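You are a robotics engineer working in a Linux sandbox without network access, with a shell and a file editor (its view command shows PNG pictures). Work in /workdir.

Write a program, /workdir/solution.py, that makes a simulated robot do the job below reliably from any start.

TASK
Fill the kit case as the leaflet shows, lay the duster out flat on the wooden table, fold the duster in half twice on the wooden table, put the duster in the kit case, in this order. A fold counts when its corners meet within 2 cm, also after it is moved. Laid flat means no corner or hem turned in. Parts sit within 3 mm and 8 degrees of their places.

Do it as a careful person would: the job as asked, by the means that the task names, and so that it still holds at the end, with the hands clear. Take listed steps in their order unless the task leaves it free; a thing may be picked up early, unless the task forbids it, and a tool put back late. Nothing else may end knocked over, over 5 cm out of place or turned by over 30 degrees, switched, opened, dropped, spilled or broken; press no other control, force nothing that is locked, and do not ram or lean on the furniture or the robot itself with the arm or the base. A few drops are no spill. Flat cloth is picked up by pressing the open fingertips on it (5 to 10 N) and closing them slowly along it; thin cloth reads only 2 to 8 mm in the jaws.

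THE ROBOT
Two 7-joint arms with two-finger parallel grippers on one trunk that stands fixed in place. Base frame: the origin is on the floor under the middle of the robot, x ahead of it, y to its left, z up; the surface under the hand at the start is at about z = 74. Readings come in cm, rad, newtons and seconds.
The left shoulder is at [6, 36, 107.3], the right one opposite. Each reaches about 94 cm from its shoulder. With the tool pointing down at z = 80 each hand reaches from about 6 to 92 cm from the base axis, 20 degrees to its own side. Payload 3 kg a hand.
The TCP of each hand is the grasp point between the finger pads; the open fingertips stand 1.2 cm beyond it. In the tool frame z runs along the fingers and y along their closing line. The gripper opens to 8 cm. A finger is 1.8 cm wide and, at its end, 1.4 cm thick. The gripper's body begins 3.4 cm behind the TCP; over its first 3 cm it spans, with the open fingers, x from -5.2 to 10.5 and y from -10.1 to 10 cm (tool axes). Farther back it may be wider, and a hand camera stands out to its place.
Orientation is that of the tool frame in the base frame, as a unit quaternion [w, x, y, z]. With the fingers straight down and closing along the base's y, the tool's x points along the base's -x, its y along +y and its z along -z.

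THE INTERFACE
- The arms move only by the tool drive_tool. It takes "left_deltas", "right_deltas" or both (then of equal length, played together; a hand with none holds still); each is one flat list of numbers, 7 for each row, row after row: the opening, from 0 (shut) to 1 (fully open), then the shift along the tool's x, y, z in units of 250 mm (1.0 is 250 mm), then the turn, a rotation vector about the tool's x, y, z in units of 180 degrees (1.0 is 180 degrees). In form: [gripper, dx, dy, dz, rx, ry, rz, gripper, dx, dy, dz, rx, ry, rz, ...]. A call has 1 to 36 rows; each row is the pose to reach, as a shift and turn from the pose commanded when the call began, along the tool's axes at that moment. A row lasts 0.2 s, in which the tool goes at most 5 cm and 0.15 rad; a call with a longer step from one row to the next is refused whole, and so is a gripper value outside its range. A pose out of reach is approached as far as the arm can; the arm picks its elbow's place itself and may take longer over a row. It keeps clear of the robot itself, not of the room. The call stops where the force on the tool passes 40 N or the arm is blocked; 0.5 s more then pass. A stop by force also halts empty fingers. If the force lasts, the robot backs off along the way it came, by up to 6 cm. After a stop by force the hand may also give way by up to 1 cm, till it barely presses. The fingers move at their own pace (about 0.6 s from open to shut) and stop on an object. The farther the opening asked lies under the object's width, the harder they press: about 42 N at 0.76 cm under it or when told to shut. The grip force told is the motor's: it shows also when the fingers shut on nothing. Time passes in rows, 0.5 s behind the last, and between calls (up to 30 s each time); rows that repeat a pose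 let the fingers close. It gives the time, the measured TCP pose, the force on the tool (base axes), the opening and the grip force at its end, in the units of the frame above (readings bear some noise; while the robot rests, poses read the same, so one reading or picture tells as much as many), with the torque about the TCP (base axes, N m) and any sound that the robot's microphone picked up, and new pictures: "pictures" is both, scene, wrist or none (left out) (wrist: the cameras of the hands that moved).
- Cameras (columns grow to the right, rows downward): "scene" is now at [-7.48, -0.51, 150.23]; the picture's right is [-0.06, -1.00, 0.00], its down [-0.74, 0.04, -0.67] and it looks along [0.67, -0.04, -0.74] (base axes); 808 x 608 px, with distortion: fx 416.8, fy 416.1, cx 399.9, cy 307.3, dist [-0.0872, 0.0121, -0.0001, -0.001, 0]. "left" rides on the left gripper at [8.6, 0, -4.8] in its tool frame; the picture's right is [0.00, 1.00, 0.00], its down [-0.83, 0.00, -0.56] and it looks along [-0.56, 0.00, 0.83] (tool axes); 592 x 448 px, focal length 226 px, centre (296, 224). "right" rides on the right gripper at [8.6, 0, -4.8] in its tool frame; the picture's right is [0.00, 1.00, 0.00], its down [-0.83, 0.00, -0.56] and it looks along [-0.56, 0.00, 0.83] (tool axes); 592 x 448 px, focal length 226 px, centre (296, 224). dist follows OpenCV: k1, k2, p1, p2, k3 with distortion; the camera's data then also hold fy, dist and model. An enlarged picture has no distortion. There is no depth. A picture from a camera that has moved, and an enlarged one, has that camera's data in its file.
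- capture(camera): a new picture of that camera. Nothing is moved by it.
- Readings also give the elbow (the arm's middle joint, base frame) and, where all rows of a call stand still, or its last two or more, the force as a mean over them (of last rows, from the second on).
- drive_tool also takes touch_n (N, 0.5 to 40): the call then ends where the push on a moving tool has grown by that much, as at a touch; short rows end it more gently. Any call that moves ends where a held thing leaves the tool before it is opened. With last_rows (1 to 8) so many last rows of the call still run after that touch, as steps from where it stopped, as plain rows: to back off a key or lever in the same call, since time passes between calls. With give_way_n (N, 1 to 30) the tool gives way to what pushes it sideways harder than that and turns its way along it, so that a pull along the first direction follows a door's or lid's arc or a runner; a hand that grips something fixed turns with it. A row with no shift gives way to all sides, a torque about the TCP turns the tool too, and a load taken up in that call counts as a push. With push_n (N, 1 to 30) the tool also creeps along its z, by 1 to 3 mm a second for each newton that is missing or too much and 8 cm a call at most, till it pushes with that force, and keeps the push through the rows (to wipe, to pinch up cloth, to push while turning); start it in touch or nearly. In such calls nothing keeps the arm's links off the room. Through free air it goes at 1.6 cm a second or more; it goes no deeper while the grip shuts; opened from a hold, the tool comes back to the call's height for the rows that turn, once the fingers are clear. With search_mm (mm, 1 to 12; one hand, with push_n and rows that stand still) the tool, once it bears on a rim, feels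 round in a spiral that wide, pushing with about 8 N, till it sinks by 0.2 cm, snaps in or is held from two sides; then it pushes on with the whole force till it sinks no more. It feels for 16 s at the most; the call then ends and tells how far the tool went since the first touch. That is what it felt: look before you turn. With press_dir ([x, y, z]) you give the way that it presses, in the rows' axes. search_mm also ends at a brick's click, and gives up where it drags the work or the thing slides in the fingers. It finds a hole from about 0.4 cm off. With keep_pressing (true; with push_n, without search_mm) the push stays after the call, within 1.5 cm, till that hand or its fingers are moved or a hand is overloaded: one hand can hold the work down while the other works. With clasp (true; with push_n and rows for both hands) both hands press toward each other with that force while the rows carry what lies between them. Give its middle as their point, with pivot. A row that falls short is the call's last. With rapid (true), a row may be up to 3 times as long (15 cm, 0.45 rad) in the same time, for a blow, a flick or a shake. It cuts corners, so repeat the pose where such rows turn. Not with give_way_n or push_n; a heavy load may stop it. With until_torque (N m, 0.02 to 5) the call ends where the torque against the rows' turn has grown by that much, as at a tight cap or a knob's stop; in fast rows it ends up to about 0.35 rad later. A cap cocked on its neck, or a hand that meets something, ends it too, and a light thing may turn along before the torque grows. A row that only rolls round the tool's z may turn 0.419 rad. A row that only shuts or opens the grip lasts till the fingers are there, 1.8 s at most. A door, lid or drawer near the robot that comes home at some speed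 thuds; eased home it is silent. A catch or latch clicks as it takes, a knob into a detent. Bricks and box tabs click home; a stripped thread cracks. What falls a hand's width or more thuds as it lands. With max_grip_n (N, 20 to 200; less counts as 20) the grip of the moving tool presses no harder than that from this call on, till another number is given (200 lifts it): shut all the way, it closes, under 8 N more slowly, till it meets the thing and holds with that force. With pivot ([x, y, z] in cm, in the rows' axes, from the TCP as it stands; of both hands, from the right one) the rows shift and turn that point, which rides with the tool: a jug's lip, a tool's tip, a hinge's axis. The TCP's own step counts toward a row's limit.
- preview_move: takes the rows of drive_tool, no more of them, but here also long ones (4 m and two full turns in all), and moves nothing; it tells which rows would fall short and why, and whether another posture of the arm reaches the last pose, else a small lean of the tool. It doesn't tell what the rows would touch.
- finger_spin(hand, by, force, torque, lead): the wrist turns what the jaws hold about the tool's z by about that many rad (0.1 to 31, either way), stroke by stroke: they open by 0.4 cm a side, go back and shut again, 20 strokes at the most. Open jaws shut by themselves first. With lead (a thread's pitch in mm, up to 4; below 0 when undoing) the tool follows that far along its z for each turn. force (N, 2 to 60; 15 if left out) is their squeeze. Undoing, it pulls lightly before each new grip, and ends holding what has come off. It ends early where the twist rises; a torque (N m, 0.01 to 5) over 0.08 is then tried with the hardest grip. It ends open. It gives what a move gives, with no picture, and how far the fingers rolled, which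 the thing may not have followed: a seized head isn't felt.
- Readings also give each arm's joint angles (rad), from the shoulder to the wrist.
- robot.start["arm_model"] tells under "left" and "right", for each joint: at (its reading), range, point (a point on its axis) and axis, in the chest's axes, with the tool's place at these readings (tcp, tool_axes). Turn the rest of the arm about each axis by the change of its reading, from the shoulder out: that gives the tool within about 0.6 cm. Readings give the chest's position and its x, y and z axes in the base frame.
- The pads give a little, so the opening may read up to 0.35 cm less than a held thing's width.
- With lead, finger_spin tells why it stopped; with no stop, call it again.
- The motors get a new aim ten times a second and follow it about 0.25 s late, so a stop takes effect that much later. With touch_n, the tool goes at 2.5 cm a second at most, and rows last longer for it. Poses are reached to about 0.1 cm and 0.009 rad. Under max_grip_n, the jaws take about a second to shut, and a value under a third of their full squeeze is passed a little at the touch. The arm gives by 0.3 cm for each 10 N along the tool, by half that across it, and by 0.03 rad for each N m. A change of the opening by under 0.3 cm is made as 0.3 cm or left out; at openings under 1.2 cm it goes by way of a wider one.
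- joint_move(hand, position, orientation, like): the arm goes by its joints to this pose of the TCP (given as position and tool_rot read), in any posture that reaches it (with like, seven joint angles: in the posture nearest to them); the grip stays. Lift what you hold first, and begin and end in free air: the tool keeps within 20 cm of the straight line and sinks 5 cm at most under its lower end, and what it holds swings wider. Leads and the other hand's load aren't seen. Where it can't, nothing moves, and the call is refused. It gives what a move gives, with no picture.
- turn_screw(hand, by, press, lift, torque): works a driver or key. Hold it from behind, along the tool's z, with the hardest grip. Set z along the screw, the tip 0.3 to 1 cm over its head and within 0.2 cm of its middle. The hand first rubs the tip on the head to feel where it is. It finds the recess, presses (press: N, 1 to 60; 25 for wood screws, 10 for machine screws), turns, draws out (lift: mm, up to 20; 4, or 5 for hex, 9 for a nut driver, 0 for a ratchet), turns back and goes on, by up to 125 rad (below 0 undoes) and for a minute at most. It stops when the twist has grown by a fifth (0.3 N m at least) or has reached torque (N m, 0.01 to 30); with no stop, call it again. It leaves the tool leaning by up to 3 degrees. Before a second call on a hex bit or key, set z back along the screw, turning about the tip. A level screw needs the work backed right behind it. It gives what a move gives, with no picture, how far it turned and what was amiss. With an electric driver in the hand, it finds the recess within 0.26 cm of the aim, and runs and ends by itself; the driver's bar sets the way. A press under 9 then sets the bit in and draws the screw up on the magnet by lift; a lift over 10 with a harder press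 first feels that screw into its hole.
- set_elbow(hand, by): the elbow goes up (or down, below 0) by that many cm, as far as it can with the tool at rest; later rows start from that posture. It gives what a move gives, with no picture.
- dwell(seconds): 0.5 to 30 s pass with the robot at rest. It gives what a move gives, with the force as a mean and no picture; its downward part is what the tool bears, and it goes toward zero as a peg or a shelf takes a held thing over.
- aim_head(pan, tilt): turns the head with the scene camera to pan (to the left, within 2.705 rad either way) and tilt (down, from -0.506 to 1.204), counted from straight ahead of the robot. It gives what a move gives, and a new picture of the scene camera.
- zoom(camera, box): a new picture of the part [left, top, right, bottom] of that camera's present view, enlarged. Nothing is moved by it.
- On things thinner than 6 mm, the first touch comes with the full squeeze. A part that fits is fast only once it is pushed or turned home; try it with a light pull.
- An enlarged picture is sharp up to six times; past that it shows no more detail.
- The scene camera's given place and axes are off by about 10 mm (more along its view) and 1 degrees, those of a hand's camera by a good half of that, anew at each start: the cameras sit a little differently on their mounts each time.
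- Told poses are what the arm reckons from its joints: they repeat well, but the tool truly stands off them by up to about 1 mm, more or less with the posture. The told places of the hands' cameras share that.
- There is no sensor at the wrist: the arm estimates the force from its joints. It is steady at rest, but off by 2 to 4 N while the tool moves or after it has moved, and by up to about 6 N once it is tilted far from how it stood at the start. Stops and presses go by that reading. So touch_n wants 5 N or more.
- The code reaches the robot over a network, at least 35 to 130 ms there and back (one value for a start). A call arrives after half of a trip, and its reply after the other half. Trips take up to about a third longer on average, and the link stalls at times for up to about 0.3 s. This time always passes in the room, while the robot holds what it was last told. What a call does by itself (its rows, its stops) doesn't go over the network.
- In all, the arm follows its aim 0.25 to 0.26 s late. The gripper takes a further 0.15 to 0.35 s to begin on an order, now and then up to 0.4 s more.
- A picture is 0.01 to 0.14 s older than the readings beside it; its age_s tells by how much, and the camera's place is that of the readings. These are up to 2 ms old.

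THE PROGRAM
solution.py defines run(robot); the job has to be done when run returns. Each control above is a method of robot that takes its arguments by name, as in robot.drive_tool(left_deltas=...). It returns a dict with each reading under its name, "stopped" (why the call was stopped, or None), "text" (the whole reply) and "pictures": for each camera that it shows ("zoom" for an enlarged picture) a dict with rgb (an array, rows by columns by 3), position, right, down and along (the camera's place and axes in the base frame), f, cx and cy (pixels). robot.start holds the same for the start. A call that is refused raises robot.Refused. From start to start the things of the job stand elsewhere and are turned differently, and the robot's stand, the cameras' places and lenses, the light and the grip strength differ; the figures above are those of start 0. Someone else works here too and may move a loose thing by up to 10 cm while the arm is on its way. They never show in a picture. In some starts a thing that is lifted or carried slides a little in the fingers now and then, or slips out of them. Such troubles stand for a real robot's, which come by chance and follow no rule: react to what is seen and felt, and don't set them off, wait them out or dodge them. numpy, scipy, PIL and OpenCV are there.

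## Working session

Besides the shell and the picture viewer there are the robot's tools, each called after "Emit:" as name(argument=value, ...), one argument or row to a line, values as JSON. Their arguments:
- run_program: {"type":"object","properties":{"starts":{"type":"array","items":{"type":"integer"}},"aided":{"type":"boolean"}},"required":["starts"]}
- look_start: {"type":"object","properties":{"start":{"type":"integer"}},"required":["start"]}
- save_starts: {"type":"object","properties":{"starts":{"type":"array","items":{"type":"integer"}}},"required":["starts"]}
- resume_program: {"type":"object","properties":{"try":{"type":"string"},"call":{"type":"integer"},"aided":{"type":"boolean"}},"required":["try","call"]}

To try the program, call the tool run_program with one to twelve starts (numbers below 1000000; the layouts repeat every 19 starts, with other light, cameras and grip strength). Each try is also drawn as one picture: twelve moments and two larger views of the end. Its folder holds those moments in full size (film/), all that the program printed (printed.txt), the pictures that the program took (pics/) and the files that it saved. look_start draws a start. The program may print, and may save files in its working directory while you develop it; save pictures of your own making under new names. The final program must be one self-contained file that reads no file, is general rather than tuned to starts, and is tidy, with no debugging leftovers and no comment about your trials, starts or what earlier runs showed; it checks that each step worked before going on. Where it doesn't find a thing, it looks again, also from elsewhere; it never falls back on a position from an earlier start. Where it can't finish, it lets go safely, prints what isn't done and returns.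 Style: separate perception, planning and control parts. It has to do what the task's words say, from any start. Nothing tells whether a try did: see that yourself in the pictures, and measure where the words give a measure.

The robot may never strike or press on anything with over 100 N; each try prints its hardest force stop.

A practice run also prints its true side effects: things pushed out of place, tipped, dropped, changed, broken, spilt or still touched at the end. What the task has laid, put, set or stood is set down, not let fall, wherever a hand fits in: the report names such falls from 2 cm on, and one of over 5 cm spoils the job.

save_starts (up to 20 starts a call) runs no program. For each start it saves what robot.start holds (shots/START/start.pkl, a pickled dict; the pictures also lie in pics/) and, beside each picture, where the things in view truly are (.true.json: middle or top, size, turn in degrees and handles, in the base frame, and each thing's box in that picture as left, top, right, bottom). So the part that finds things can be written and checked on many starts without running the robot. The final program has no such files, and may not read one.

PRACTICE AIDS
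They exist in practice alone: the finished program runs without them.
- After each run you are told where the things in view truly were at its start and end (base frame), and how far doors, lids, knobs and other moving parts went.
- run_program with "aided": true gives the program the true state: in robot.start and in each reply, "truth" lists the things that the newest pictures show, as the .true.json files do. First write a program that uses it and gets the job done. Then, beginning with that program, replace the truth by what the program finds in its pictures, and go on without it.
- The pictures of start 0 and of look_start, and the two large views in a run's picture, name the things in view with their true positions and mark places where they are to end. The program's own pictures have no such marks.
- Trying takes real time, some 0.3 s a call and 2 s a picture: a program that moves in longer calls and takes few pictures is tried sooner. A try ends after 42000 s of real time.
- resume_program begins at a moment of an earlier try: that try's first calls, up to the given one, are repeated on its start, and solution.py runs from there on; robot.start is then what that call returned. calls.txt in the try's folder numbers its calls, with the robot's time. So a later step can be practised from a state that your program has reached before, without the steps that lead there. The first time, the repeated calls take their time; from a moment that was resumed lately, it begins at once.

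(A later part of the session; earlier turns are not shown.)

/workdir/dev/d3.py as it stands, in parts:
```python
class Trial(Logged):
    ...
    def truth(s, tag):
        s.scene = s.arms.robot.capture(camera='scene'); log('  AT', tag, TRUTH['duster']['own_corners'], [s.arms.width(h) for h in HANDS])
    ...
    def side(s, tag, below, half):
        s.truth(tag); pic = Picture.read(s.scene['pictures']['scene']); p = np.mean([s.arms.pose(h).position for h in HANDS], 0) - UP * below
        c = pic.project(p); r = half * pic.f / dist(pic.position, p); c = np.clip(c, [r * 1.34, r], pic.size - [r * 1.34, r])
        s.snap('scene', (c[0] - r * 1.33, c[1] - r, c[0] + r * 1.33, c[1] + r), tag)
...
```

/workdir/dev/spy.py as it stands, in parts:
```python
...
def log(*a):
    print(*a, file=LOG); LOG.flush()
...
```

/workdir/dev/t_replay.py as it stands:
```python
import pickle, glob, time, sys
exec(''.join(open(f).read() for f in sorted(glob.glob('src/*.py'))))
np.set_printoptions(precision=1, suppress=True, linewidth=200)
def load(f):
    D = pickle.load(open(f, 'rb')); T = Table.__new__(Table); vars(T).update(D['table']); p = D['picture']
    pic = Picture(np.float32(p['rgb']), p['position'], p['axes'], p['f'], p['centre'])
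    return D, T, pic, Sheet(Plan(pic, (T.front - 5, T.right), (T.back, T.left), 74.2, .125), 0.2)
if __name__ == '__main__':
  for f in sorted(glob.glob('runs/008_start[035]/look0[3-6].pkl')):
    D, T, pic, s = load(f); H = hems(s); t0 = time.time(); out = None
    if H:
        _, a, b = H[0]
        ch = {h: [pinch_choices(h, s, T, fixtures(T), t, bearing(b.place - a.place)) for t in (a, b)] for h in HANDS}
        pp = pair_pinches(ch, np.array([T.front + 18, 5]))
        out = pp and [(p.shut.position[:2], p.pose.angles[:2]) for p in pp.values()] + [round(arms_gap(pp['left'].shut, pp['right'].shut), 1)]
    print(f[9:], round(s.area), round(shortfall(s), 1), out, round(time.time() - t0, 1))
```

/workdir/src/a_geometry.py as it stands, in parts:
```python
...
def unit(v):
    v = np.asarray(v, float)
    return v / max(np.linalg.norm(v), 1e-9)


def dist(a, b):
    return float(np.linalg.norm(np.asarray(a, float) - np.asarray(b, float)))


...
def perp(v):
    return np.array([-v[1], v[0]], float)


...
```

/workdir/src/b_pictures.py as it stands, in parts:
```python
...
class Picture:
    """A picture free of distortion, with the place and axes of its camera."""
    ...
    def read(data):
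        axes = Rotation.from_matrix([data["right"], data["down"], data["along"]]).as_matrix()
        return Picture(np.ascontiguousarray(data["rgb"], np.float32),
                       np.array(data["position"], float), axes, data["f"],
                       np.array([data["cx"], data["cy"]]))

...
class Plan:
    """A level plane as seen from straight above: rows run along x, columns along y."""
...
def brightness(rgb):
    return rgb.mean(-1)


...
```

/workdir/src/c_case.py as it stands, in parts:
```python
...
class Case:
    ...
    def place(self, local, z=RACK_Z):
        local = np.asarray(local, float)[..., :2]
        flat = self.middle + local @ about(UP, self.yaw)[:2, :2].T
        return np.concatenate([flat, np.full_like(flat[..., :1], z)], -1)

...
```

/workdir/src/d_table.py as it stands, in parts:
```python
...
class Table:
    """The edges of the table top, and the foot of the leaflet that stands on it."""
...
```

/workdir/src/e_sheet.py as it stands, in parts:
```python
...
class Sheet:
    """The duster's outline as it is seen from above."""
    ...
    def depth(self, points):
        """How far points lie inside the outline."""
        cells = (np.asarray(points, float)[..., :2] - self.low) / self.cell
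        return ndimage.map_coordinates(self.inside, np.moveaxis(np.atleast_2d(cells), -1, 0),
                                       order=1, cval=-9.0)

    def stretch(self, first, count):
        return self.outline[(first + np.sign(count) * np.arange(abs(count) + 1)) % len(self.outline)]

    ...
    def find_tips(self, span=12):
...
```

View /workdir/v/a.png

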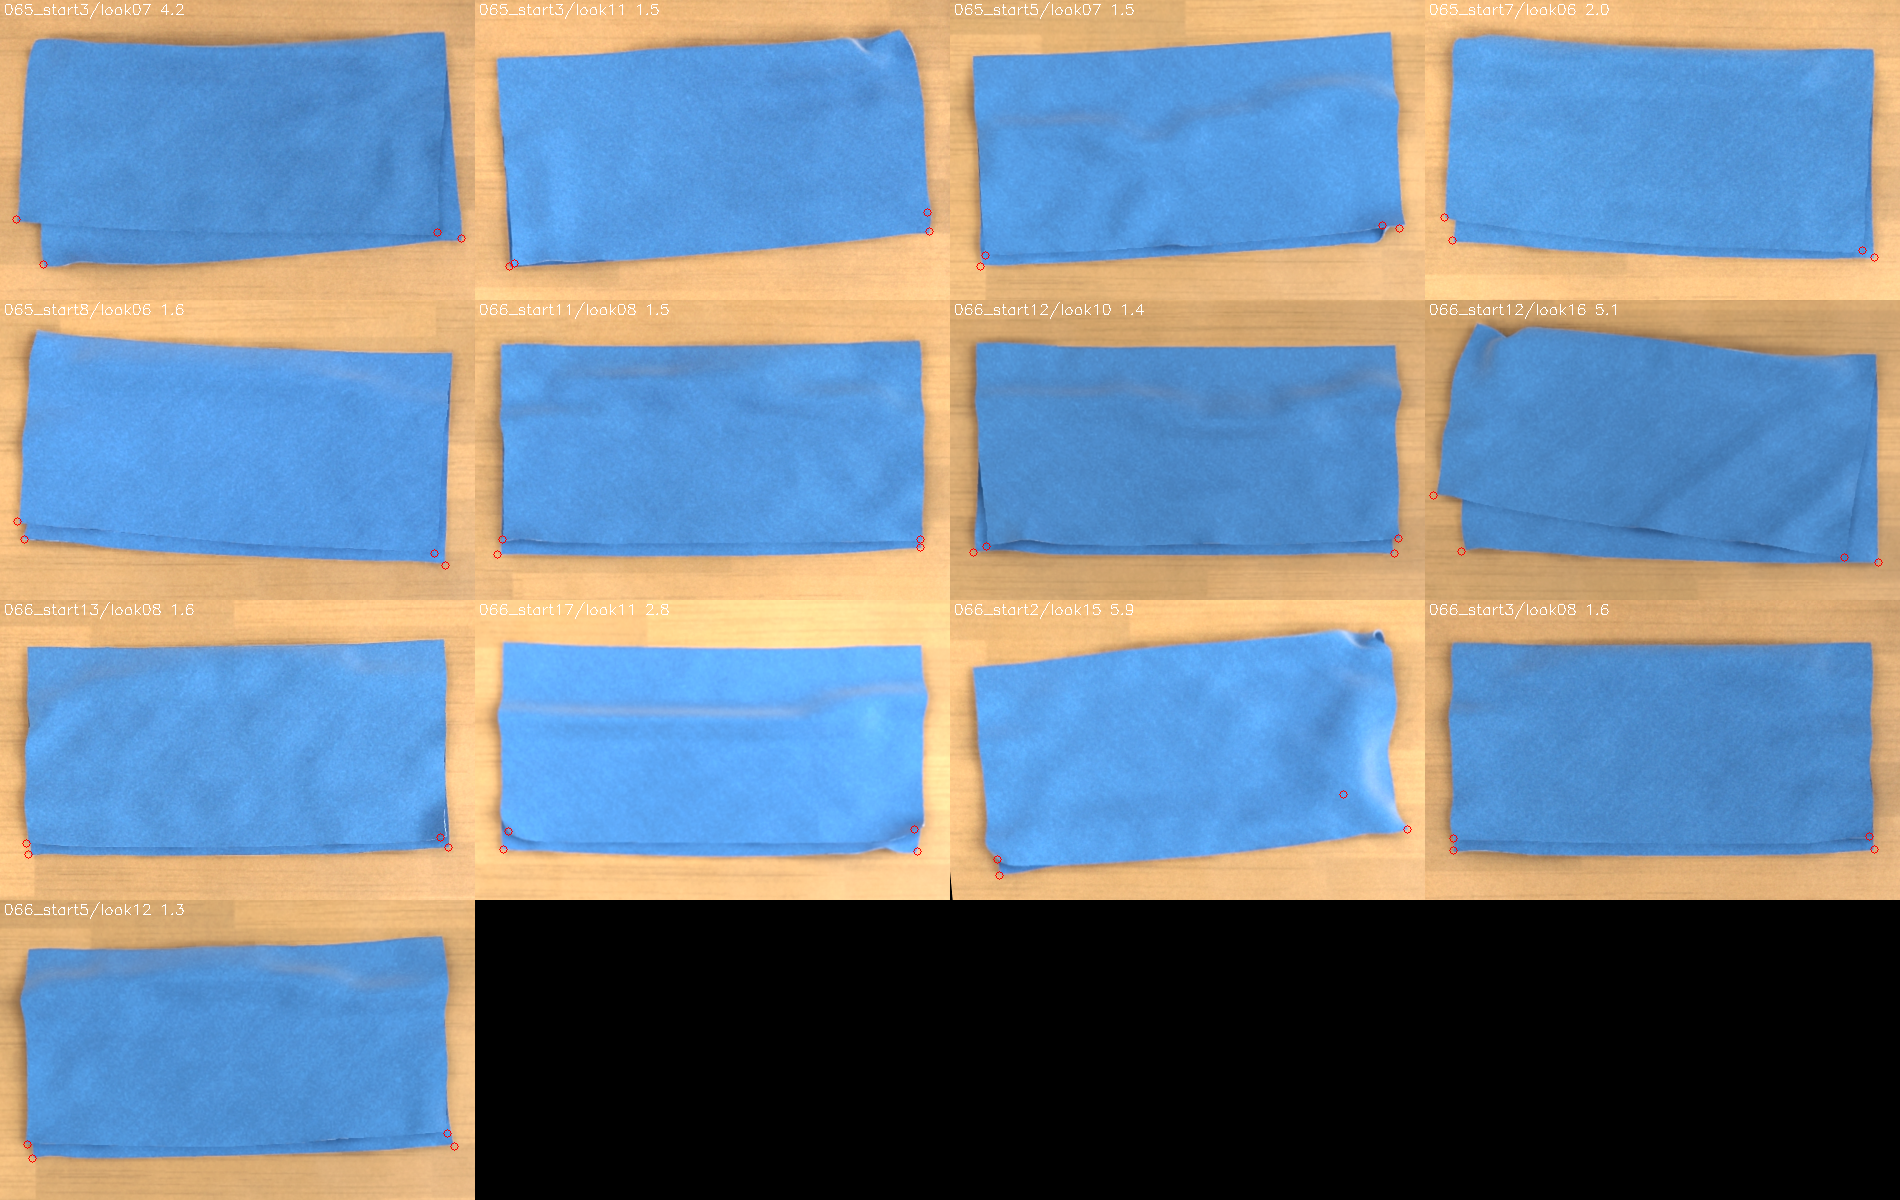

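```bash
cd /workdir && cat dev/signed.py | head -40; python dev/signed.py 065; python dev/signed.py 066
```

```text
import sys,glob,re,ast,numpy as np
np.set_printoptions(precision=1,suppress=True,linewidth=200)
for run in sys.argv[1:]:
  for d in sorted(glob.glob(f'runs/{run}_*'),key=lambda d:int(d.split('start')[1].split('_')[0])):
    flat=None; last=None
    for l in open(d+'/log.txt'):
        if l.startswith('LOOK'):
            tag=l.split()[2]; m=re.search(r'\((\[\[.*\]\]), ([\d.]+)',l)
            if not m: continue
            c=np.array(ast.literal_eval(m[1]))
            if not tag.startswith('fold'):
                mid=c.mean(0); key=[(p[0]>mid[0],p[1]>mid[1]) for p in c]
                flat=c; names={k:i for i,k in enumerate(key)}; short=l.split('short')[1].split()[0]; last=None; continue
            if len(names)<4 or last==tag: continue
            last=tag
            FL,FR,NL,NR=(names[k] for k in ((1,1),(1,0),(0,1),(0,0))); order=[FL,NL,FR,NR]
            if tag=='fold1': print(d[5:],'short',short,'len L,R %.1f %.1f'%(np.linalg.norm(flat[FL]-flat[NL]),np.linalg.norm(flat[FR]-flat[NR])),'fold1 far-near L',c[FL]-c[NL],'R',c[FR]-c[NR])
            else:
                o=np.argsort(c[:,2]); print('      fold2',' '.join(f"{n}{c[i]-[*c.mean(0)[:2],74]}" for n,i in zip(('FL','NL','FR','NR'),order)))
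        elif l.startswith('FOLDED tray'):
            c=np.array(ast.literal_eval(re.search(r'\[\[.*\]\]',l)[0])); print('      tray ',' '.join(f"{n}{c[i]-[*c.mean(0)[:2],0]}" for n,i in zip(('FL','NL','FR','NR'),order)), c.mean(0)[:2])
065_start0 short 0.7 len L,R 32.9 32.9 fold1 far-near L [-1.   0.1 -0.1] R [-0.8  0.1 -0.5]
      fold2 FL[ 0.4 16.6  0.2] NL[ 1.2 16.3  0.3] FR[ -1.1 -16.3   0.1] NR[ -0.5 -16.6   0.5]
065_start3 short 0.5 len L,R 33.4 33.7 fold1 far-near L [-3.6 -2.2  0.2] R [-0.5 -1.9 -0.6]
065_start3 short 0.6 len L,R 33.3 33.4 fold1 far-near L [-0.2  0.4 -0.9] R [1.5 0.1 0.2]
      fold2 FL[-1.6 16.6  0.1] NL[-1.5 16.2  1. ] FR[  2.1 -16.5   0.4] NR[  0.9 -16.2   0.2]
065_start5 short 0.9 len L,R 33.2 31.8 fold1 far-near L [-0.9  0.4 -0.5] R [ 0.3  1.3 -0.7]
      fold2 FL[-1.4 16.3  0.1] NL[-1.1 15.5  0.5] FR[  1.5 -15.3   1.1] NR[  1.2 -16.5   1.9]
065_start7 short 0.3 len L,R 33.3 33.5 fold1 far-near L [-1.9 -0.6  0. ] R [-0.5 -1.  -0.2]
      fold2 FL[ 0.9 16.6  0.1] NL[ 1.9 16.5  0.2] FR[ -1.6 -17.    0.1] NR[ -1.2 -16.    0.4]
065_start8 short 0.3 len L,R 33.4 33.5 fold1 far-near L [-1.4 -0.5  0.6] R [-1.  -0.9 -0.1]
      fold2 FL[ 0.2 16.4  0.8] NL[ 1.5 16.5  0.3] FR[ -1.  -17.1   0.5] NR[ -0.6 -15.9   0.5]
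065_start9 short 0.3 len L,R 33.6 33.4 fold1 far-near L [-0.4 -0.4  0. ] R [-0.9 -0.7 -0.1]
      fold2 FL[-1.9 16.1  0.3] NL[-1.6 16.5  0.3] FR[  1.3 -16.6   0.4] NR[  2.1 -15.9   0.5]
065_start10 short 0.3 len L,R 33.7 33.3 fold1 far-near L [-0.8  0.9 -0.2] R [-1.  -0.2 -0.5]
      fold2 FL[-1.3 15.7  0.2] NL[-0.7 14.8  0.3] FR[  0.7 -15.2   0.7] NR[  1.3 -15.2   1.1]
066_start2 short 0.3 len L,R 33.4 33.2 fold1 far-near L [-1.3 -0.2  0. ] R [2.8 5.1 1.1]
      fold2 FL[ 0.4 -1.7  0.3] NL[ 0.9 -1.   0.3] FR[-0.7 -1.6  1.3] NR[-0.6  4.2  0.1]
066_start3 short 0.7 len L,R 33.5 31.7 fold1 far-near L [-1.   0.  -0.1] R [-1.  -0.4 -1.2]
      fold2 FL[-0.4 -0.4  0.3] NL[ 0.1 -0.9  0.1] FR[-0.   1.1  0.1] NR[0.4 0.4 1.7]
066_start4 short 0.5 len L,R 33.6 32.8 fold1 far-near L [-0.6 -0.2 -0.1] R [-0.6 -0.7 -0.3]
      fold2 FL[0.2 0.2 0.2] NL[0.5 0.  0.1] FR[-0.8 -0.2  0.1] NR[0.2 0.  0.6]
066_start5 short 0.3 len L,R 33.3 33.6 fold1 far-near L [-0.9  0.2 -0.3] R [-0.9 -0.1  0. ]
      fold2 FL[-0.6  1.1  0.2] NL[ 4.4 -0.8  0.1] FR[-2.7 -0.6  0.1] NR[-1.1  0.3  0.5]
066_start5 short 0.4 len L,R 33.4 33.2 fold1 far-near L [-1.1 -0.4 -0.6] R [-1.  -0.6 -0.1]
      fold2 FL[-1.  -0.1  0.2] NL[ 3.2 -0.3  0.1] FR[-1.2  0.7  0.5] NR[-1.1 -0.3  0.6]
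066_start6 short 0.2 len L,R 33.7 33.5 fold1 far-near L [-0.6 -0.2 -0.5] R [-0.5 -0.5 -0.2]
      fold2 FL[-0.4 -0.4  0.1] NL[ 0.9 -0.3  0.1] FR[-0.7  0.4  0.5] NR[0.  0.2 0.6]
066_start11 short 0.2 len L,R 33.3 33.3 fold1 far-near L [-1.2  0.4 -0.8] R [-0.6  0.  -0.3]
      fold2 FL[0.7 0.2 1.3] NL[1.  0.5 0.1] FR[-0.6 -0.3  0.1] NR[-1.1 -0.2  1.2]
066_start12 short 0.4 len L,R 33.3 33.5 fold1 far-near L [-0.5  1.1 -0.6] R [-1.2  0.3 -0.6]
      fold2 FL[-2.2  0.4  0.7] NL[3.1 1.8 0.1] FR[-0.4 -0.6  0.7] NR[-0.4 -1.5  1.2]
066_start12 short 0.3 len L,R 33.6 33.4 fold1 far-near L [-4.5 -2.3  0. ] R [-0.4 -2.7 -0.3]
066_start13 short 0.4 len L,R 33.4 33.5 fold1 far-near L [-0.9 -0.1 -0.1] R [-0.8 -0.6 -1.2]
      fold2 FL[-1.8  0.1  0.1] NL[ 4.2 -4.3  0.1] FR[-1.5  2.3  0.6] NR[-1.   1.9  1.2]
066_start13 short 0.8 len L,R 33.3 33.2 fold1 far-near L [-0.7  0.1 -0.2] R [-0.7 -0.4 -0.2]
      fold2 FL[-0.1  0.3  0.3] NL[ 0.1 -0.   0.1] FR[-0.4 -0.   0.8] NR[ 0.4 -0.2  0.8]
066_start15 short 0.5 len L,R 33.6 33.5 fold1 far-near L [ 0.  -0.4 -0.2] R [ 0. -1.  0.]
      fold2 FL[-2.  -4.2  0.1] NL[4.2 6.  0.1] FR[-4.3 -6.2  0.5] NR[2.2 4.3 0.1]
066_start17 short 1.0 len L,R 32.9 32.6 fold1 far-near L [-1.4  0.4  0.3] R [-1.8 -0.2 -2.2]
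      fold2 FL[-2.2  0.2  0.2] NL[0.3 0.4 0.8] FR[ 0.5 -0.   0.8] NR[ 1.5 -0.6  2.5]
```

```bash
cd /workdir && python dev/t_trans.py 054 065 066 >/dev/null; python - <<'EOF'
import pickle,glob,cv2,numpy as np
R=pickle.load(open('/tmp/trans.pkl','rb')); ims=[]; S=230
by={(r[0],r[1]):r for r in R}
for r in R:
    if r[2]=='away' and r[6]>900 and r[0][:3]!='054':
        k=r[1]+1
        while (r[0],k) in by and by[r[0],k][2]=='smooth': k+=1
        run,st=r[0].split('_'); d=f'runs/{run}_start{st}'
        end=by[r[0],k-1]
        print(r[0],r[1],r[3],'>',r[6],'>>',end[6],end[7],end[8])
        if end[7]>0.75:
          for j in (r[1],r[1]+1,k):
            im=cv2.resize(cv2.imread(glob.glob(f'{d}/top_{j:02d}_*')[0]),(S,S),interpolation=cv2.INTER_AREA)
            cv2.putText(im,f"{r[0]}/{j}",(3,S-5),0,.42,(255,255,255),1); ims.append(im if j!=k or k!=r[1]+1 else im*0)
cols=9; print(len(ims))
while len(ims)%cols: ims.append(ims[0]*0)
cv2.imwrite('v/a.png',np.vstack([np.hstack(ims[k:k+cols]) for k in range(0,len(ims),cols)]))
EOF
```

```text
065_0 3 475 > 1067 >> 1067 0.7 0.97
065_1 5 549 > 1028 >> 1028 2.6 0.94
065_1 6 1028 > 1030 >> 1051 1.3 0.95
065_1 13 924 > 935 >> 935 3.5 0.84
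065_10 9 772 > 933 >> 933 2.9 0.84
065_10 11 921 > 1082 >> 1112 0.3 1.0
065_11 6 955 > 1029 >> 1029 2.5 0.93
065_11 7 1029 > 1017 >> 1017 2.6 0.94
065_3 4 927 > 1056 >> 1100 0.5 0.99
065_5 3 594 > 1067 >> 1102 0.9 1.0
065_7 3 523 > 1059 >> 1097 0.3 1.0
065_8 3 678 > 1051 >> 1098 0.3 1.0
065_9 6 910 > 1051 >> 1099 1.0 1.0
066_1 3 673 > 917 >> 917 2.4 0.84
066_1 5 948 > 980 >> 1051 1.2 0.96
066_11 4 494 > 951 >> 951 2.5 0.86
066_12 7 721 > 1035 >> 1099 0.4 0.99
066_12 13 508 > 1000 >> 1092 0.3 0.99
066_13 5 863 > 1030 >> 1103 0.4 1.0
066_13 15 1070 > 1001 >> 1077 0.8 0.97
066_15 5 887 > 1025 >> 1100 0.5 0.99
066_17 5 846 > 1062 >> 1107 1.2 1.0
066_17 8 1107 > 989 >> 1089 1.0 0.98
066_2 12 881 > 1031 >> 1097 0.3 0.98
066_3 3 568 > 951 >> 951 2.7 0.86
066_3 4 951 > 924 >> 924 3.4 0.85
066_3 17 942 > 993 >> 993 2.9 0.9
066_5 3 478 > 1065 >> 1106 0.3 1.0
066_5 9 669 > 1055 >> 1095 0.4 1.0
066_6 5 945 > 955 >> 955 2.1 0.88
066_6 7 942 > 1062 >> 1109 0.2 1.0
066_8 8 921 > 1016 >> 1094 1.2 1.0
066_8 16 829 > 901 >> 901 4.6 0.82
60
```

View /workdir/v/a.png

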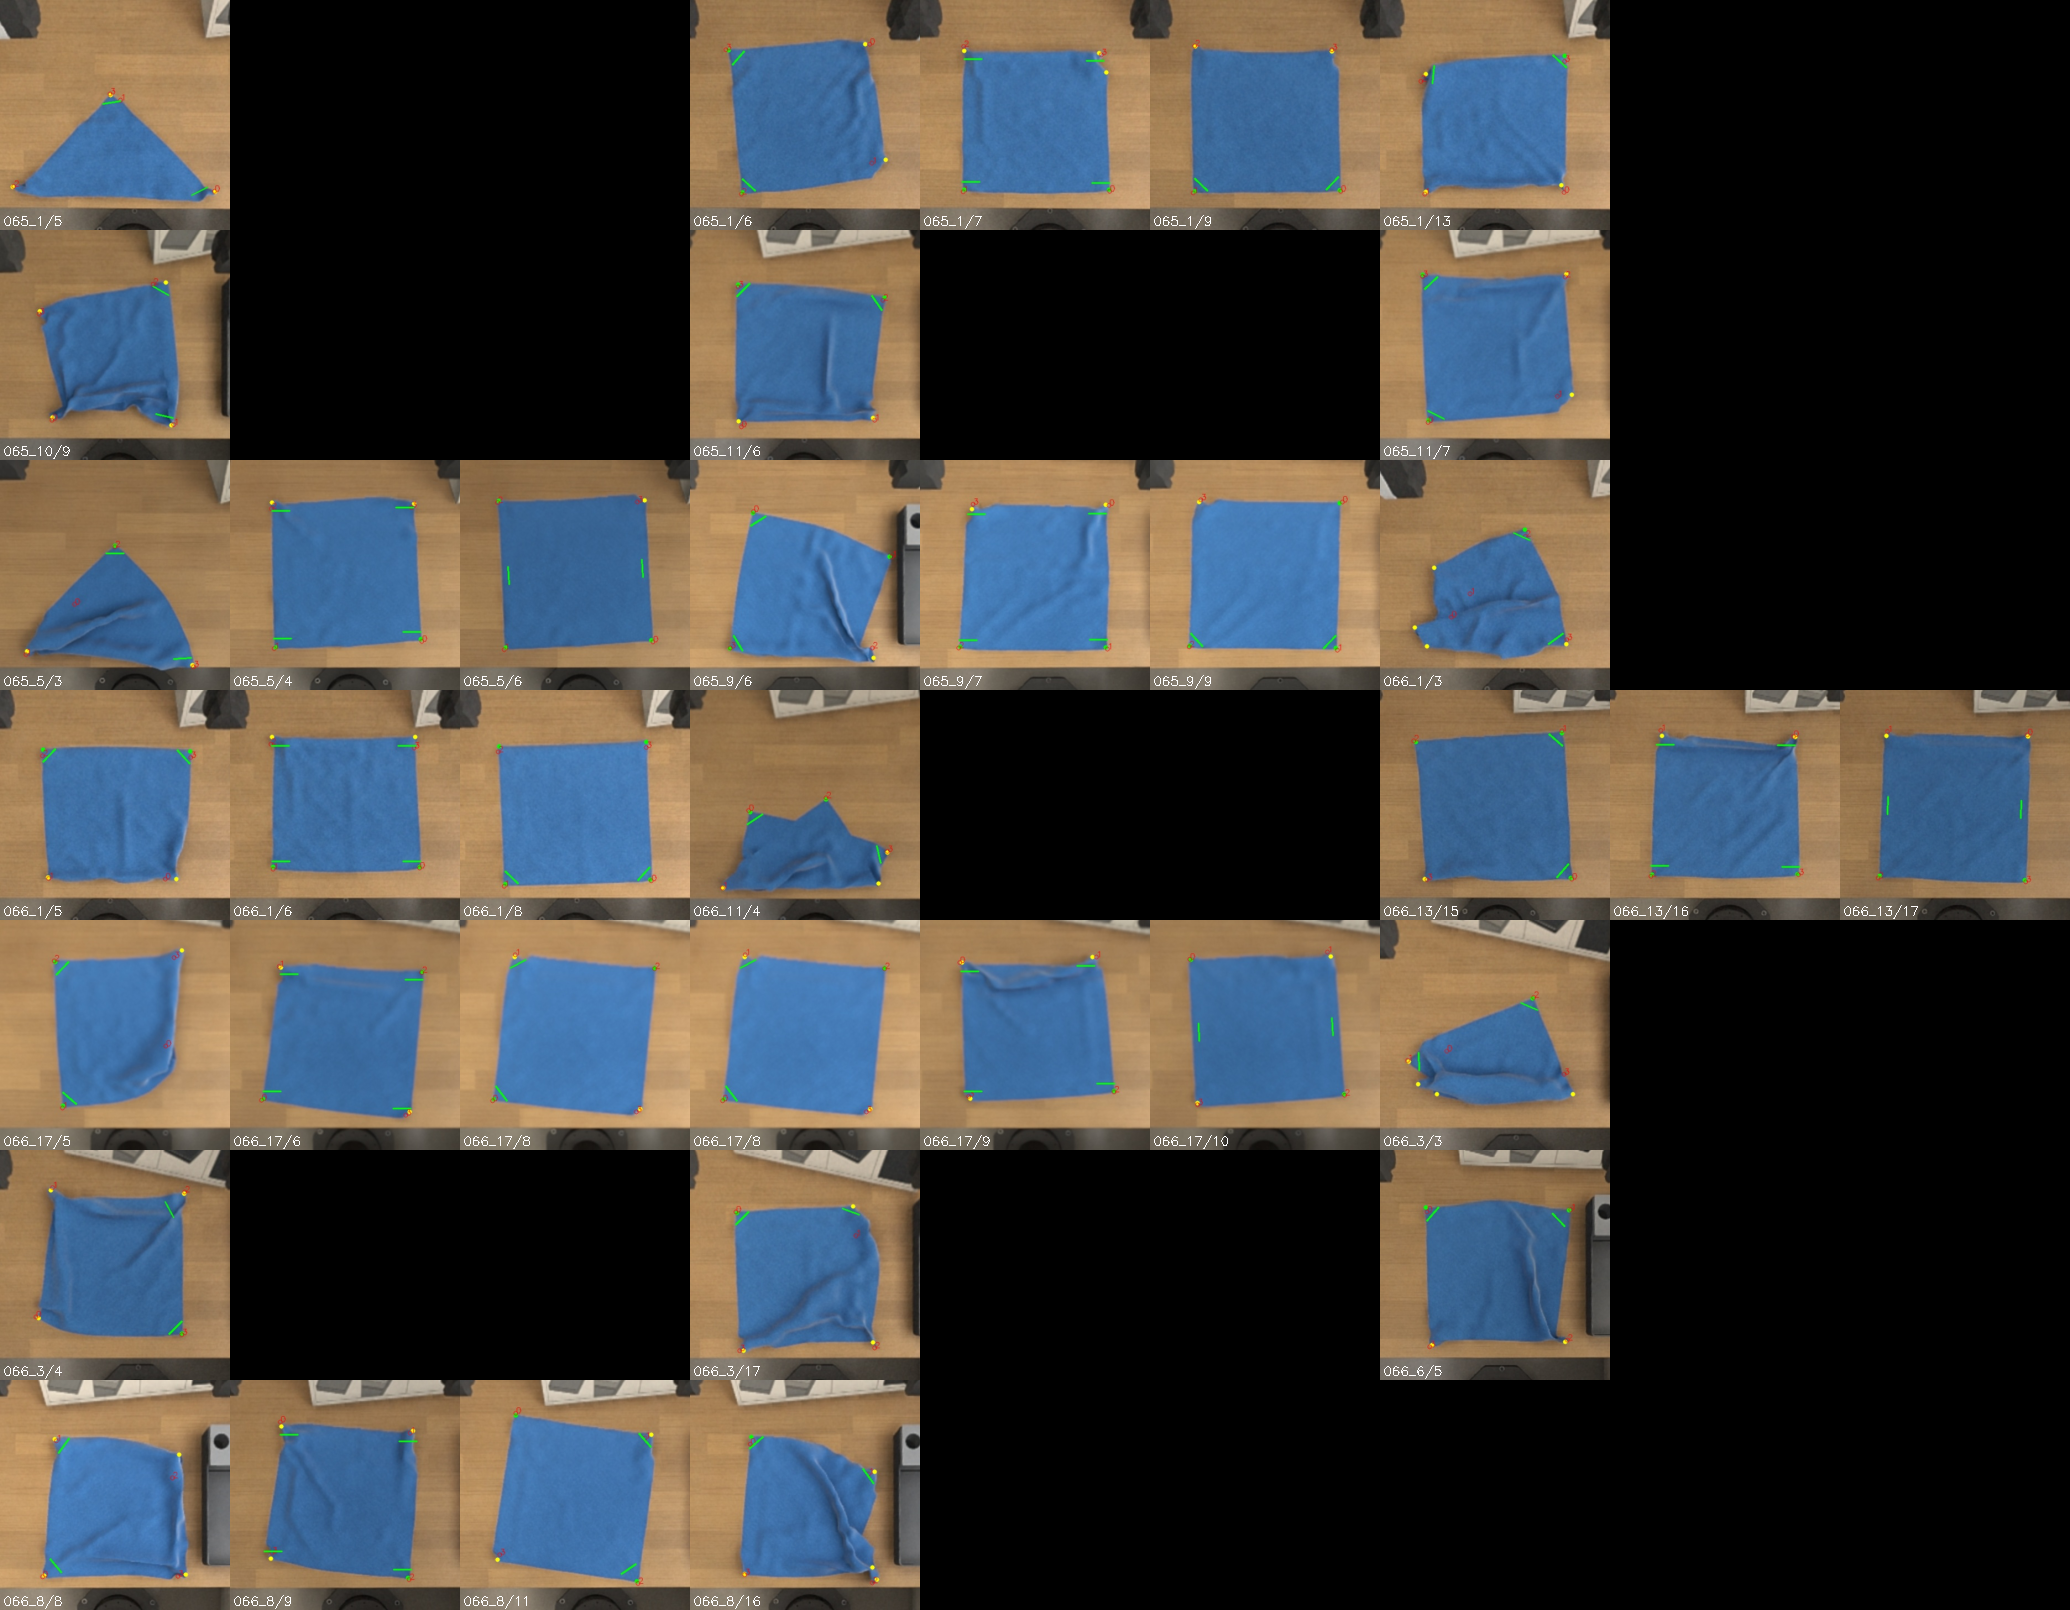

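```bash
cd /workdir && python - <<'EOF'
import glob,re
for d in sorted(glob.glob('runs/06[56]_*')):
    out=[]
    for l in open(d+'/log.txt'):
        m=re.match(r'LOOK (\d+) (\S+) t (\S+) .* area (\d+)',l)
        if m: out.append({'toward':'t','away':'a','smooth':'s','drag':'D','fold1':'F','fold2':'G','stow':'S'}.get(m[2],'')+m[4])
    print(d[5:].replace('start',''),' '.join(out))
EOF
```

```text
065_0 217 D336 t475 a1067 F550 544 531 521 527 495 467
065_1 213 D349 t288 D354 t549 a1028 a1030 s1050 s1051 t996 s1029 s1054 t924 a935 a936
065_10 230 D427 t392 t346 D369 t439 a537 t726 t772 a933 t921 a1082 s1112 F560 523 524 537 534 504
065_11 243 D452 t469 a883 t912 t955 a1029 a1017 t1003 s1105 s1106 t939 t880
065_2 223 D485 t599 t702 t714 a784 t795 a869 t820 t907 t835 D429
065_3 223 D430 t552 t927 a1056 s1100 F584 a652 t1034 s1093 F549 537 528 503 503 522
065_4 242 D481 t462
065_5 201 D395 t594 a1067 s1092 s1102 F555 533 514 488
065_6 236 D355 t438 a513 t478 a479 t434 D391 t323 D269 t511 a673 t656
065_7 252 D431 t523 a1059 s1097 F556 543 543 492 494 469
065_8 244 D381 t678 a1051 s1098 F559 547 547 526 538 505 494 512 512 501 488
065_9 225 D447 t396 a666 a791 t910 a1051 s1094 s1099 t1051 s1102 F549 530 538
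066_1 212 D349 t673 a917 t948 a980 s1047 s1051 t982 s1032 s1048 t981 s1032 s1047 t986 s1039 s1046 t987 s1031 s1048 t992 s1035 s1054
066_11 242 D429 t397 t494 a951 t1056 s1106 F561 G279 S284 S284
066_12 228 D409 t393 t483 t690 a792 t721 a1035 s1099 F555 G289 D372 t508 a1000 s1092 F583
066_13 217 D455 t519 a850 t863 a1030 s1103 F554 G291 D271 t369 a485 t977 s1060 s1070 a1001 s1077 F552 G274 S266 S276
066_15 235 D346 t361 t409 a887 a1025 s1100 F552 G338 D457 t437 t454 D398 t480 D379 t289 a140
066_17 222 D397 t313 t492 a846 a1062 s1105 s1107 a989 s1089 F555 G308 D358 t372 t374 D305 t505 t683
066_2 223 D261 t365 a450 a537 t803 a211 D289 t423 D328 t375 t881 a1031 s1097 F545 G317
066_3 222 D478 t568 a951 a924 t1010 s1092 F560 G281 D412 t440 t474 t462 a857 t962 t942 a942 a993
066_4 243 D481 t411 a702 t1003 s1062 s1083 F561 G287 D304 t341 t334 D284 t370 a553 t630 t683 t687 a654
066_5 201 D488 t478 a1065 s1106 F558 G296 D399 t669 a1055 s1095 F558 G279 S242 S242 D368 t436 t480 t462 a684
066_6 236 D435 t510 a675 t945 a955 t942 a1062 s1109 F556 G282 S276 S275 D346 t375 a515 a512 t699
066_8 244 D404 t435 a759 t747 a888 a844 t921 a1016 s1078 s1094 t977 s1072 s1092 t910 t829 a901 D366
```

```bash
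cd /workdir && python - <<'EOF'
import glob,re,cv2,numpy as np
ims=[];S=200
for d in sorted(glob.glob('runs/066_*')):
    L=[re.match(r'LOOK (\d+) (\S+) t (\S+) .* area (\d+)',l) for l in open(d+'/log.txt')]; L=[m for m in L if m]
    for i,m in enumerate(L[:-2]):
        if m[2]=='drag':
            for k in L[i:i+2]:
                im=cv2.resize(cv2.imread(glob.glob(f'{d}/top_{int(k[1]):02d}_*')[0]),(S,S),interpolation=cv2.INTER_AREA)
                cv2.putText(im,f"{d[14:]}/{k[1]} {k[4]}"+(f" >{L[i+2][4]}" if k is not m else ''),(3,S-5),0,.42,(255,255,255),1); ims.append(im)
cols=10; print(len(ims))
while len(ims)%cols: ims.append(ims[0]*0)
cv2.imwrite('v/a.png',np.vstack([np.hstack(ims[k:k+cols]) for k in range(0,len(ims),cols)]))
EOF
```

```text
54
```

View /workdir/v/a.png

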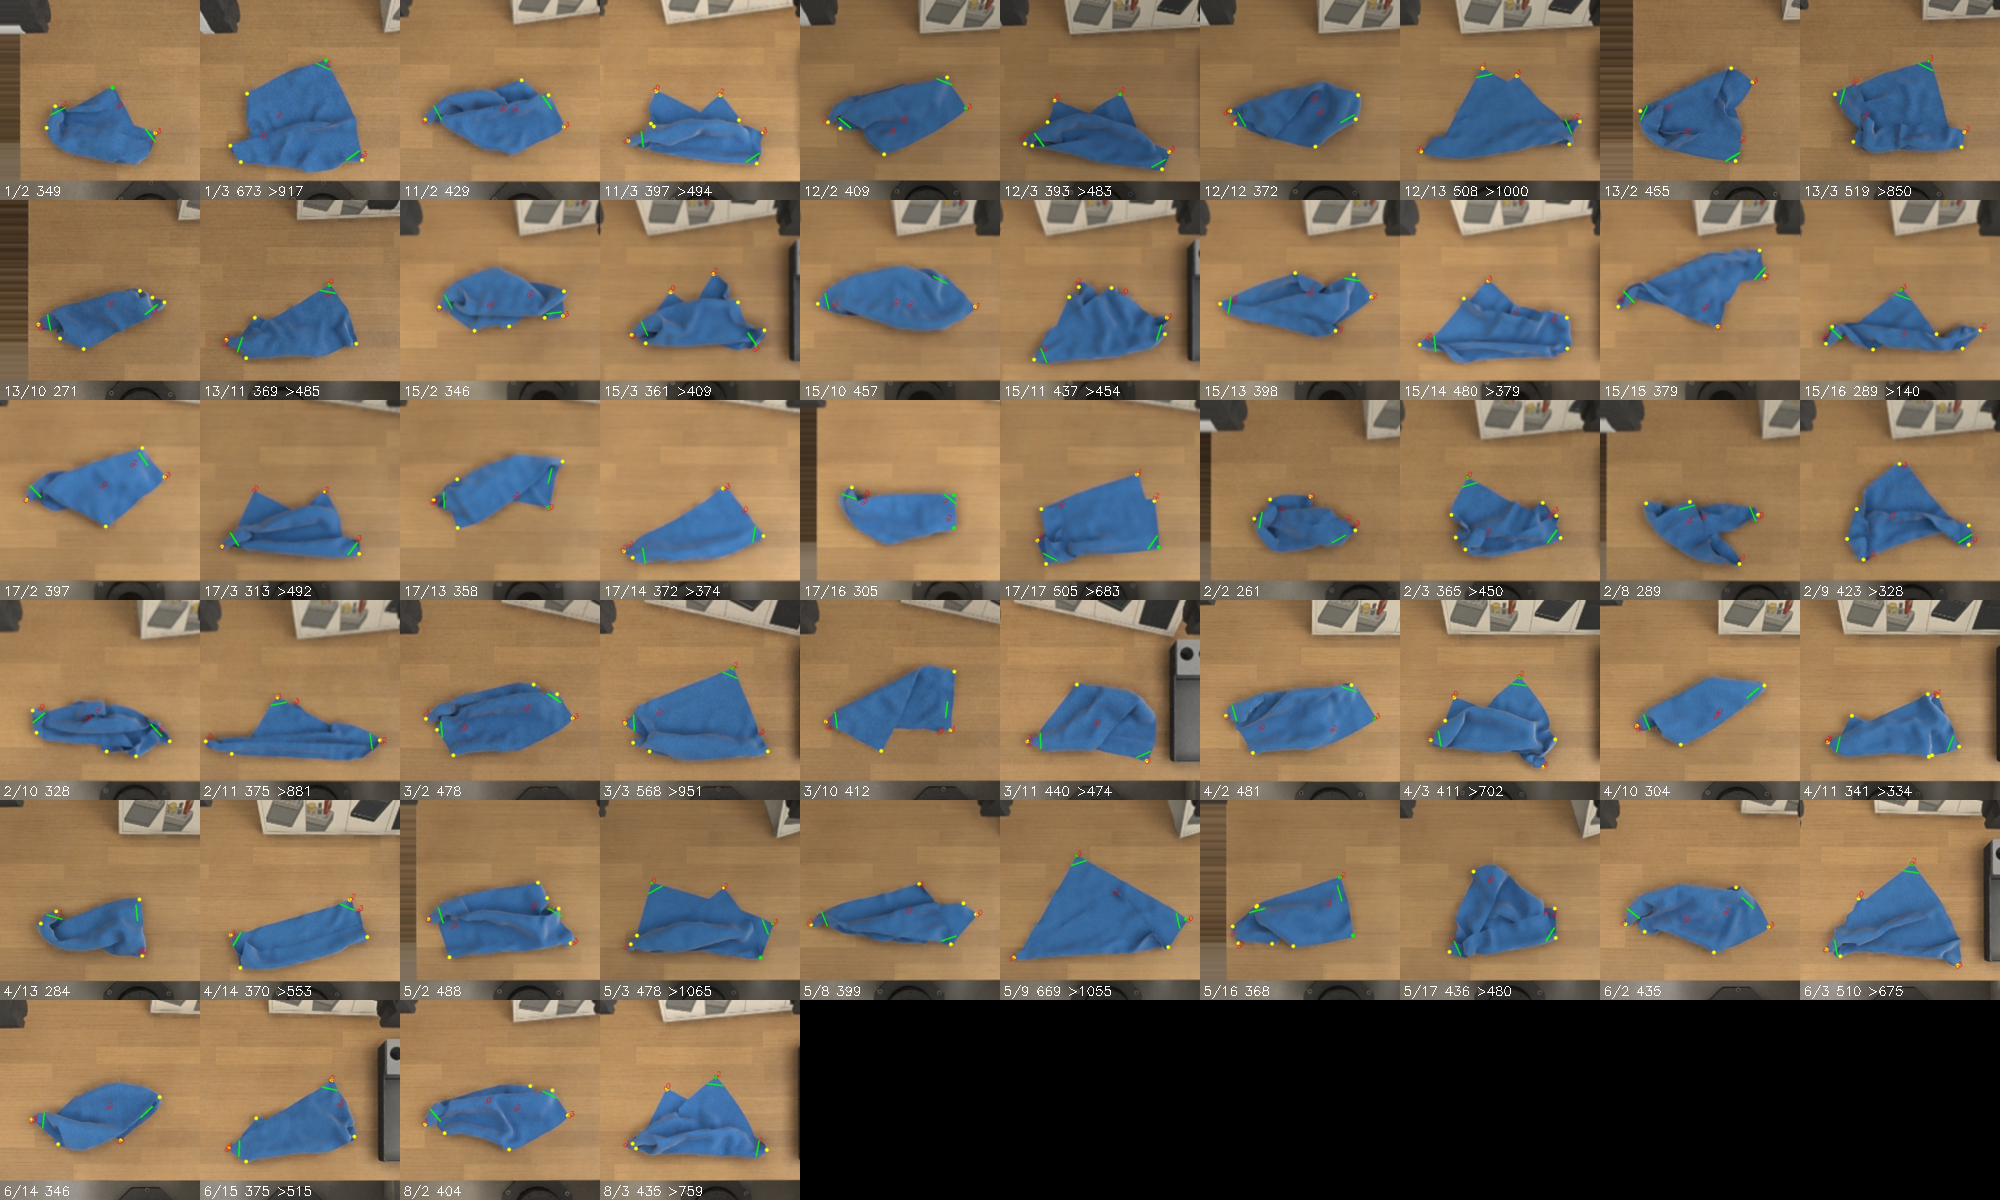

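```bash
cd /workdir && cat > dev/t_tips.py <<'EOF'
exec(open('dev/t_replay.py').read().split("if __name__")[0])
out=[]
for run in ('047','053','054','065','066'):
  for f in sorted(glob.glob(f'runs/{run}_*/look*.pkl')):
    try: D=pickle.load(open(f,'rb'))
    except Exception: continue
    if D['tag'].startswith(('fold','stow')) or not D.get('truth'): continue
    T=Table.__new__(Table); vars(T).update(D['table']); p=D['picture']
    pic=Picture(np.float32(p['rgb']),p['position'],p['axes'],p['f'],p['centre'])
    plan=Plan(pic,(T.front-5,T.right),(T.back,T.left),74.2,.125); s=Sheet(plan,0.2)
    if not s.found: continue
    s.grey=np.float16(brightness(plan.rgb)); s.inside=np.float32(s.inside)
    lo=np.maximum(((s.outline.min(0)-5-s.low)/s.cell).astype(int),0); hi=((s.outline.max(0)+5-s.low)/s.cell).astype(int)
    s.grey=s.grey[lo[0]:hi[0],lo[1]:hi[1]].copy(); s.inside=s.inside[lo[0]:hi[0],lo[1]:hi[1]].copy(); s.low=s.low+lo*s.cell
    d=dict(vars(s)); d.pop('tips')
    out.append((f,D['tag'],np.array(D['truth']['own_corners']),d,D['table'],D.get('case')))
pickle.dump(out,open('/tmp/sheets.pkl','wb')); print(len(out))
EOF
time python dev/t_tips.py
```

```text
650
real	1m29.680s
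user	1m27.911s
sys	0m6.172s
```

```bash
cd /workdir && cat > dev/t_tipfit.py <<'EOF'
exec(open('dev/t_replay.py').read().split("if __name__")[0])
np.set_printoptions(precision=2)
def sheets():
    for f,tag,c,d,tab,case in pickle.load(open('/tmp/sheets.pkl','rb')):
        s=Sheet.__new__(Sheet); vars(s).update(d); s.tips=s.find_tips(); s.f,s.tag,s.truth,s.tab,s.case=f,tag,c,tab,case; yield s
def sidefit(s,index,n):
    sides=[s.stretch(index+4*way,n*way) for way in(-1,1)]
    ways=[unit(side[-5:].mean(0)-side[:5].mean(0)) for side in sides]
    across=[side@perp(way) for side,way in zip(sides,ways)]
    wob=[np.abs(v-v.mean()).max() for v in across]
    ang=np.degrees(np.arccos(np.clip(ways[0]@ways[1],-1,1)))
    try: apex=np.linalg.solve([perp(w) for w in ways],[v.mean() for v in across]); gap=dist(apex,s.outline[index])
    except Exception: gap=5
    return wob,ang,gap
def feats(s,t):
    wob,ang,gap=sidefit(s,t.index,28); wob2,ang2,gap2=sidefit(s,t.index,12)
    o=s.outline; i=t.index; n=len(o)
    a,b=o[(i-4)%n]-o[i],o[(i+4)%n]-o[i]; small=np.degrees(np.arccos(np.clip(unit(a)@unit(b),-1,1)))
    g=np.float32(s.grey); P=t.place+np.array([t.inward*u+perp(t.inward)*v for u in np.arange(1,5,.25) for v in np.linspace(-.6,.6,7)*(u-.7)])
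    P=P[s.depth(P)>.35]; G=ndimage.map_coordinates(ndimage.gaussian_filter(g,2),((P-s.low)/s.cell).T,order=1) if len(P)>5 else np.array([1,2.])
    return dict(one=1,crisp=t.crisp,blunt=np.clip(t.angle-92,0,50)/10,sharp=np.clip(88-t.angle,0,50)/10,small=(np.clip(small,85,150)-100)/10,
      wob=np.log(max(wob)+.08),wobmin=np.log(min(wob)+.08),wob2=np.log(max(wob2)+.04),gap=np.log(min(gap,3)+.2),gap2=np.log(min(gap2,3)+.2),ang=min(abs(ang-90),40)/10,
      runmin=min(min(t.runs),20)/10,runmax=min(max(t.runs),25)/10,out=dist(t.place,s.middle)/10,shade=np.log(G.std()/G.mean()+.01),
      hull=min((s.outline@-t.inward).max()-t.place@-t.inward,3))
def logit(X,y,l=1.):
    w=np.zeros(X.shape[1])
    for _ in range(30):
        p=1/(1+np.exp(-X@w)); w+=np.linalg.solve(X.T@(X*(p*(1-p))[:,None])+l*np.eye(len(w)),X.T@(y-p)-l*w)
    p=1/(1+np.exp(-X@w)); return w,-np.mean(y*np.log(p)+(1-y)*np.log(1-p))
if __name__=='__main__':
    S=[s for s in sheets() if 260<s.area<1040]; F=[];y=[]
    for s in S:
        for t in s.tips: F.append(feats(s,t)); y.append(np.linalg.norm(s.truth[:,:2]-t.place,axis=1).min()<1.6)
    y=np.array(y,float); print(len(S),len(y),y.mean()); use=['one']
    for _ in range(7):
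        r={k:logit(np.array([[f[j] for j in use+[k]] for f in F],float),y) for k in F[0] if k not in use}; k=min(r,key=lambda k:r[k][1]); use.append(k); print(use,r[k][0],round(r[k][1],3))
    print('crisp precision',np.mean([v for f,v in zip(F,y) if f['crisp']]),np.mean([f['crisp'] for f in F]))
EOF
time python dev/t_tipfit.py
```

```text
479 2198 0.565059144676979
['one', 'out'] [-4.32  2.56] 0.576
['one', 'out', 'blunt'] [-2.69  1.96 -0.57] 0.534
['one', 'out', 'blunt', 'shade'] [-4.56  1.6  -0.59 -0.88] 0.507
['one', 'out', 'blunt', 'shade', 'hull'] [-3.87  1.37 -0.62 -0.83 -0.39] 0.502
['one', 'out', 'blunt', 'shade', 'hull', 'wobmin'] [-3.92  1.38 -0.62 -1.03 -0.44  0.39] 0.499
['one', 'out', 'blunt', 'shade', 'hull', 'wobmin', 'crisp'] [-3.37  1.35 -0.57 -0.85 -0.43  0.55  0.79] 0.494
['one', 'out', 'blunt', 'shade', 'hull', 'wobmin', 'crisp', 'small'] [-3.16  1.3  -0.47 -0.86 -0.44  0.6   0.8  -0.13] 0.491
crisp precision 0.846441947565543 0.2429481346678799
real	0m6.238s
user	0m6.099s
sys	0m0.291s
```

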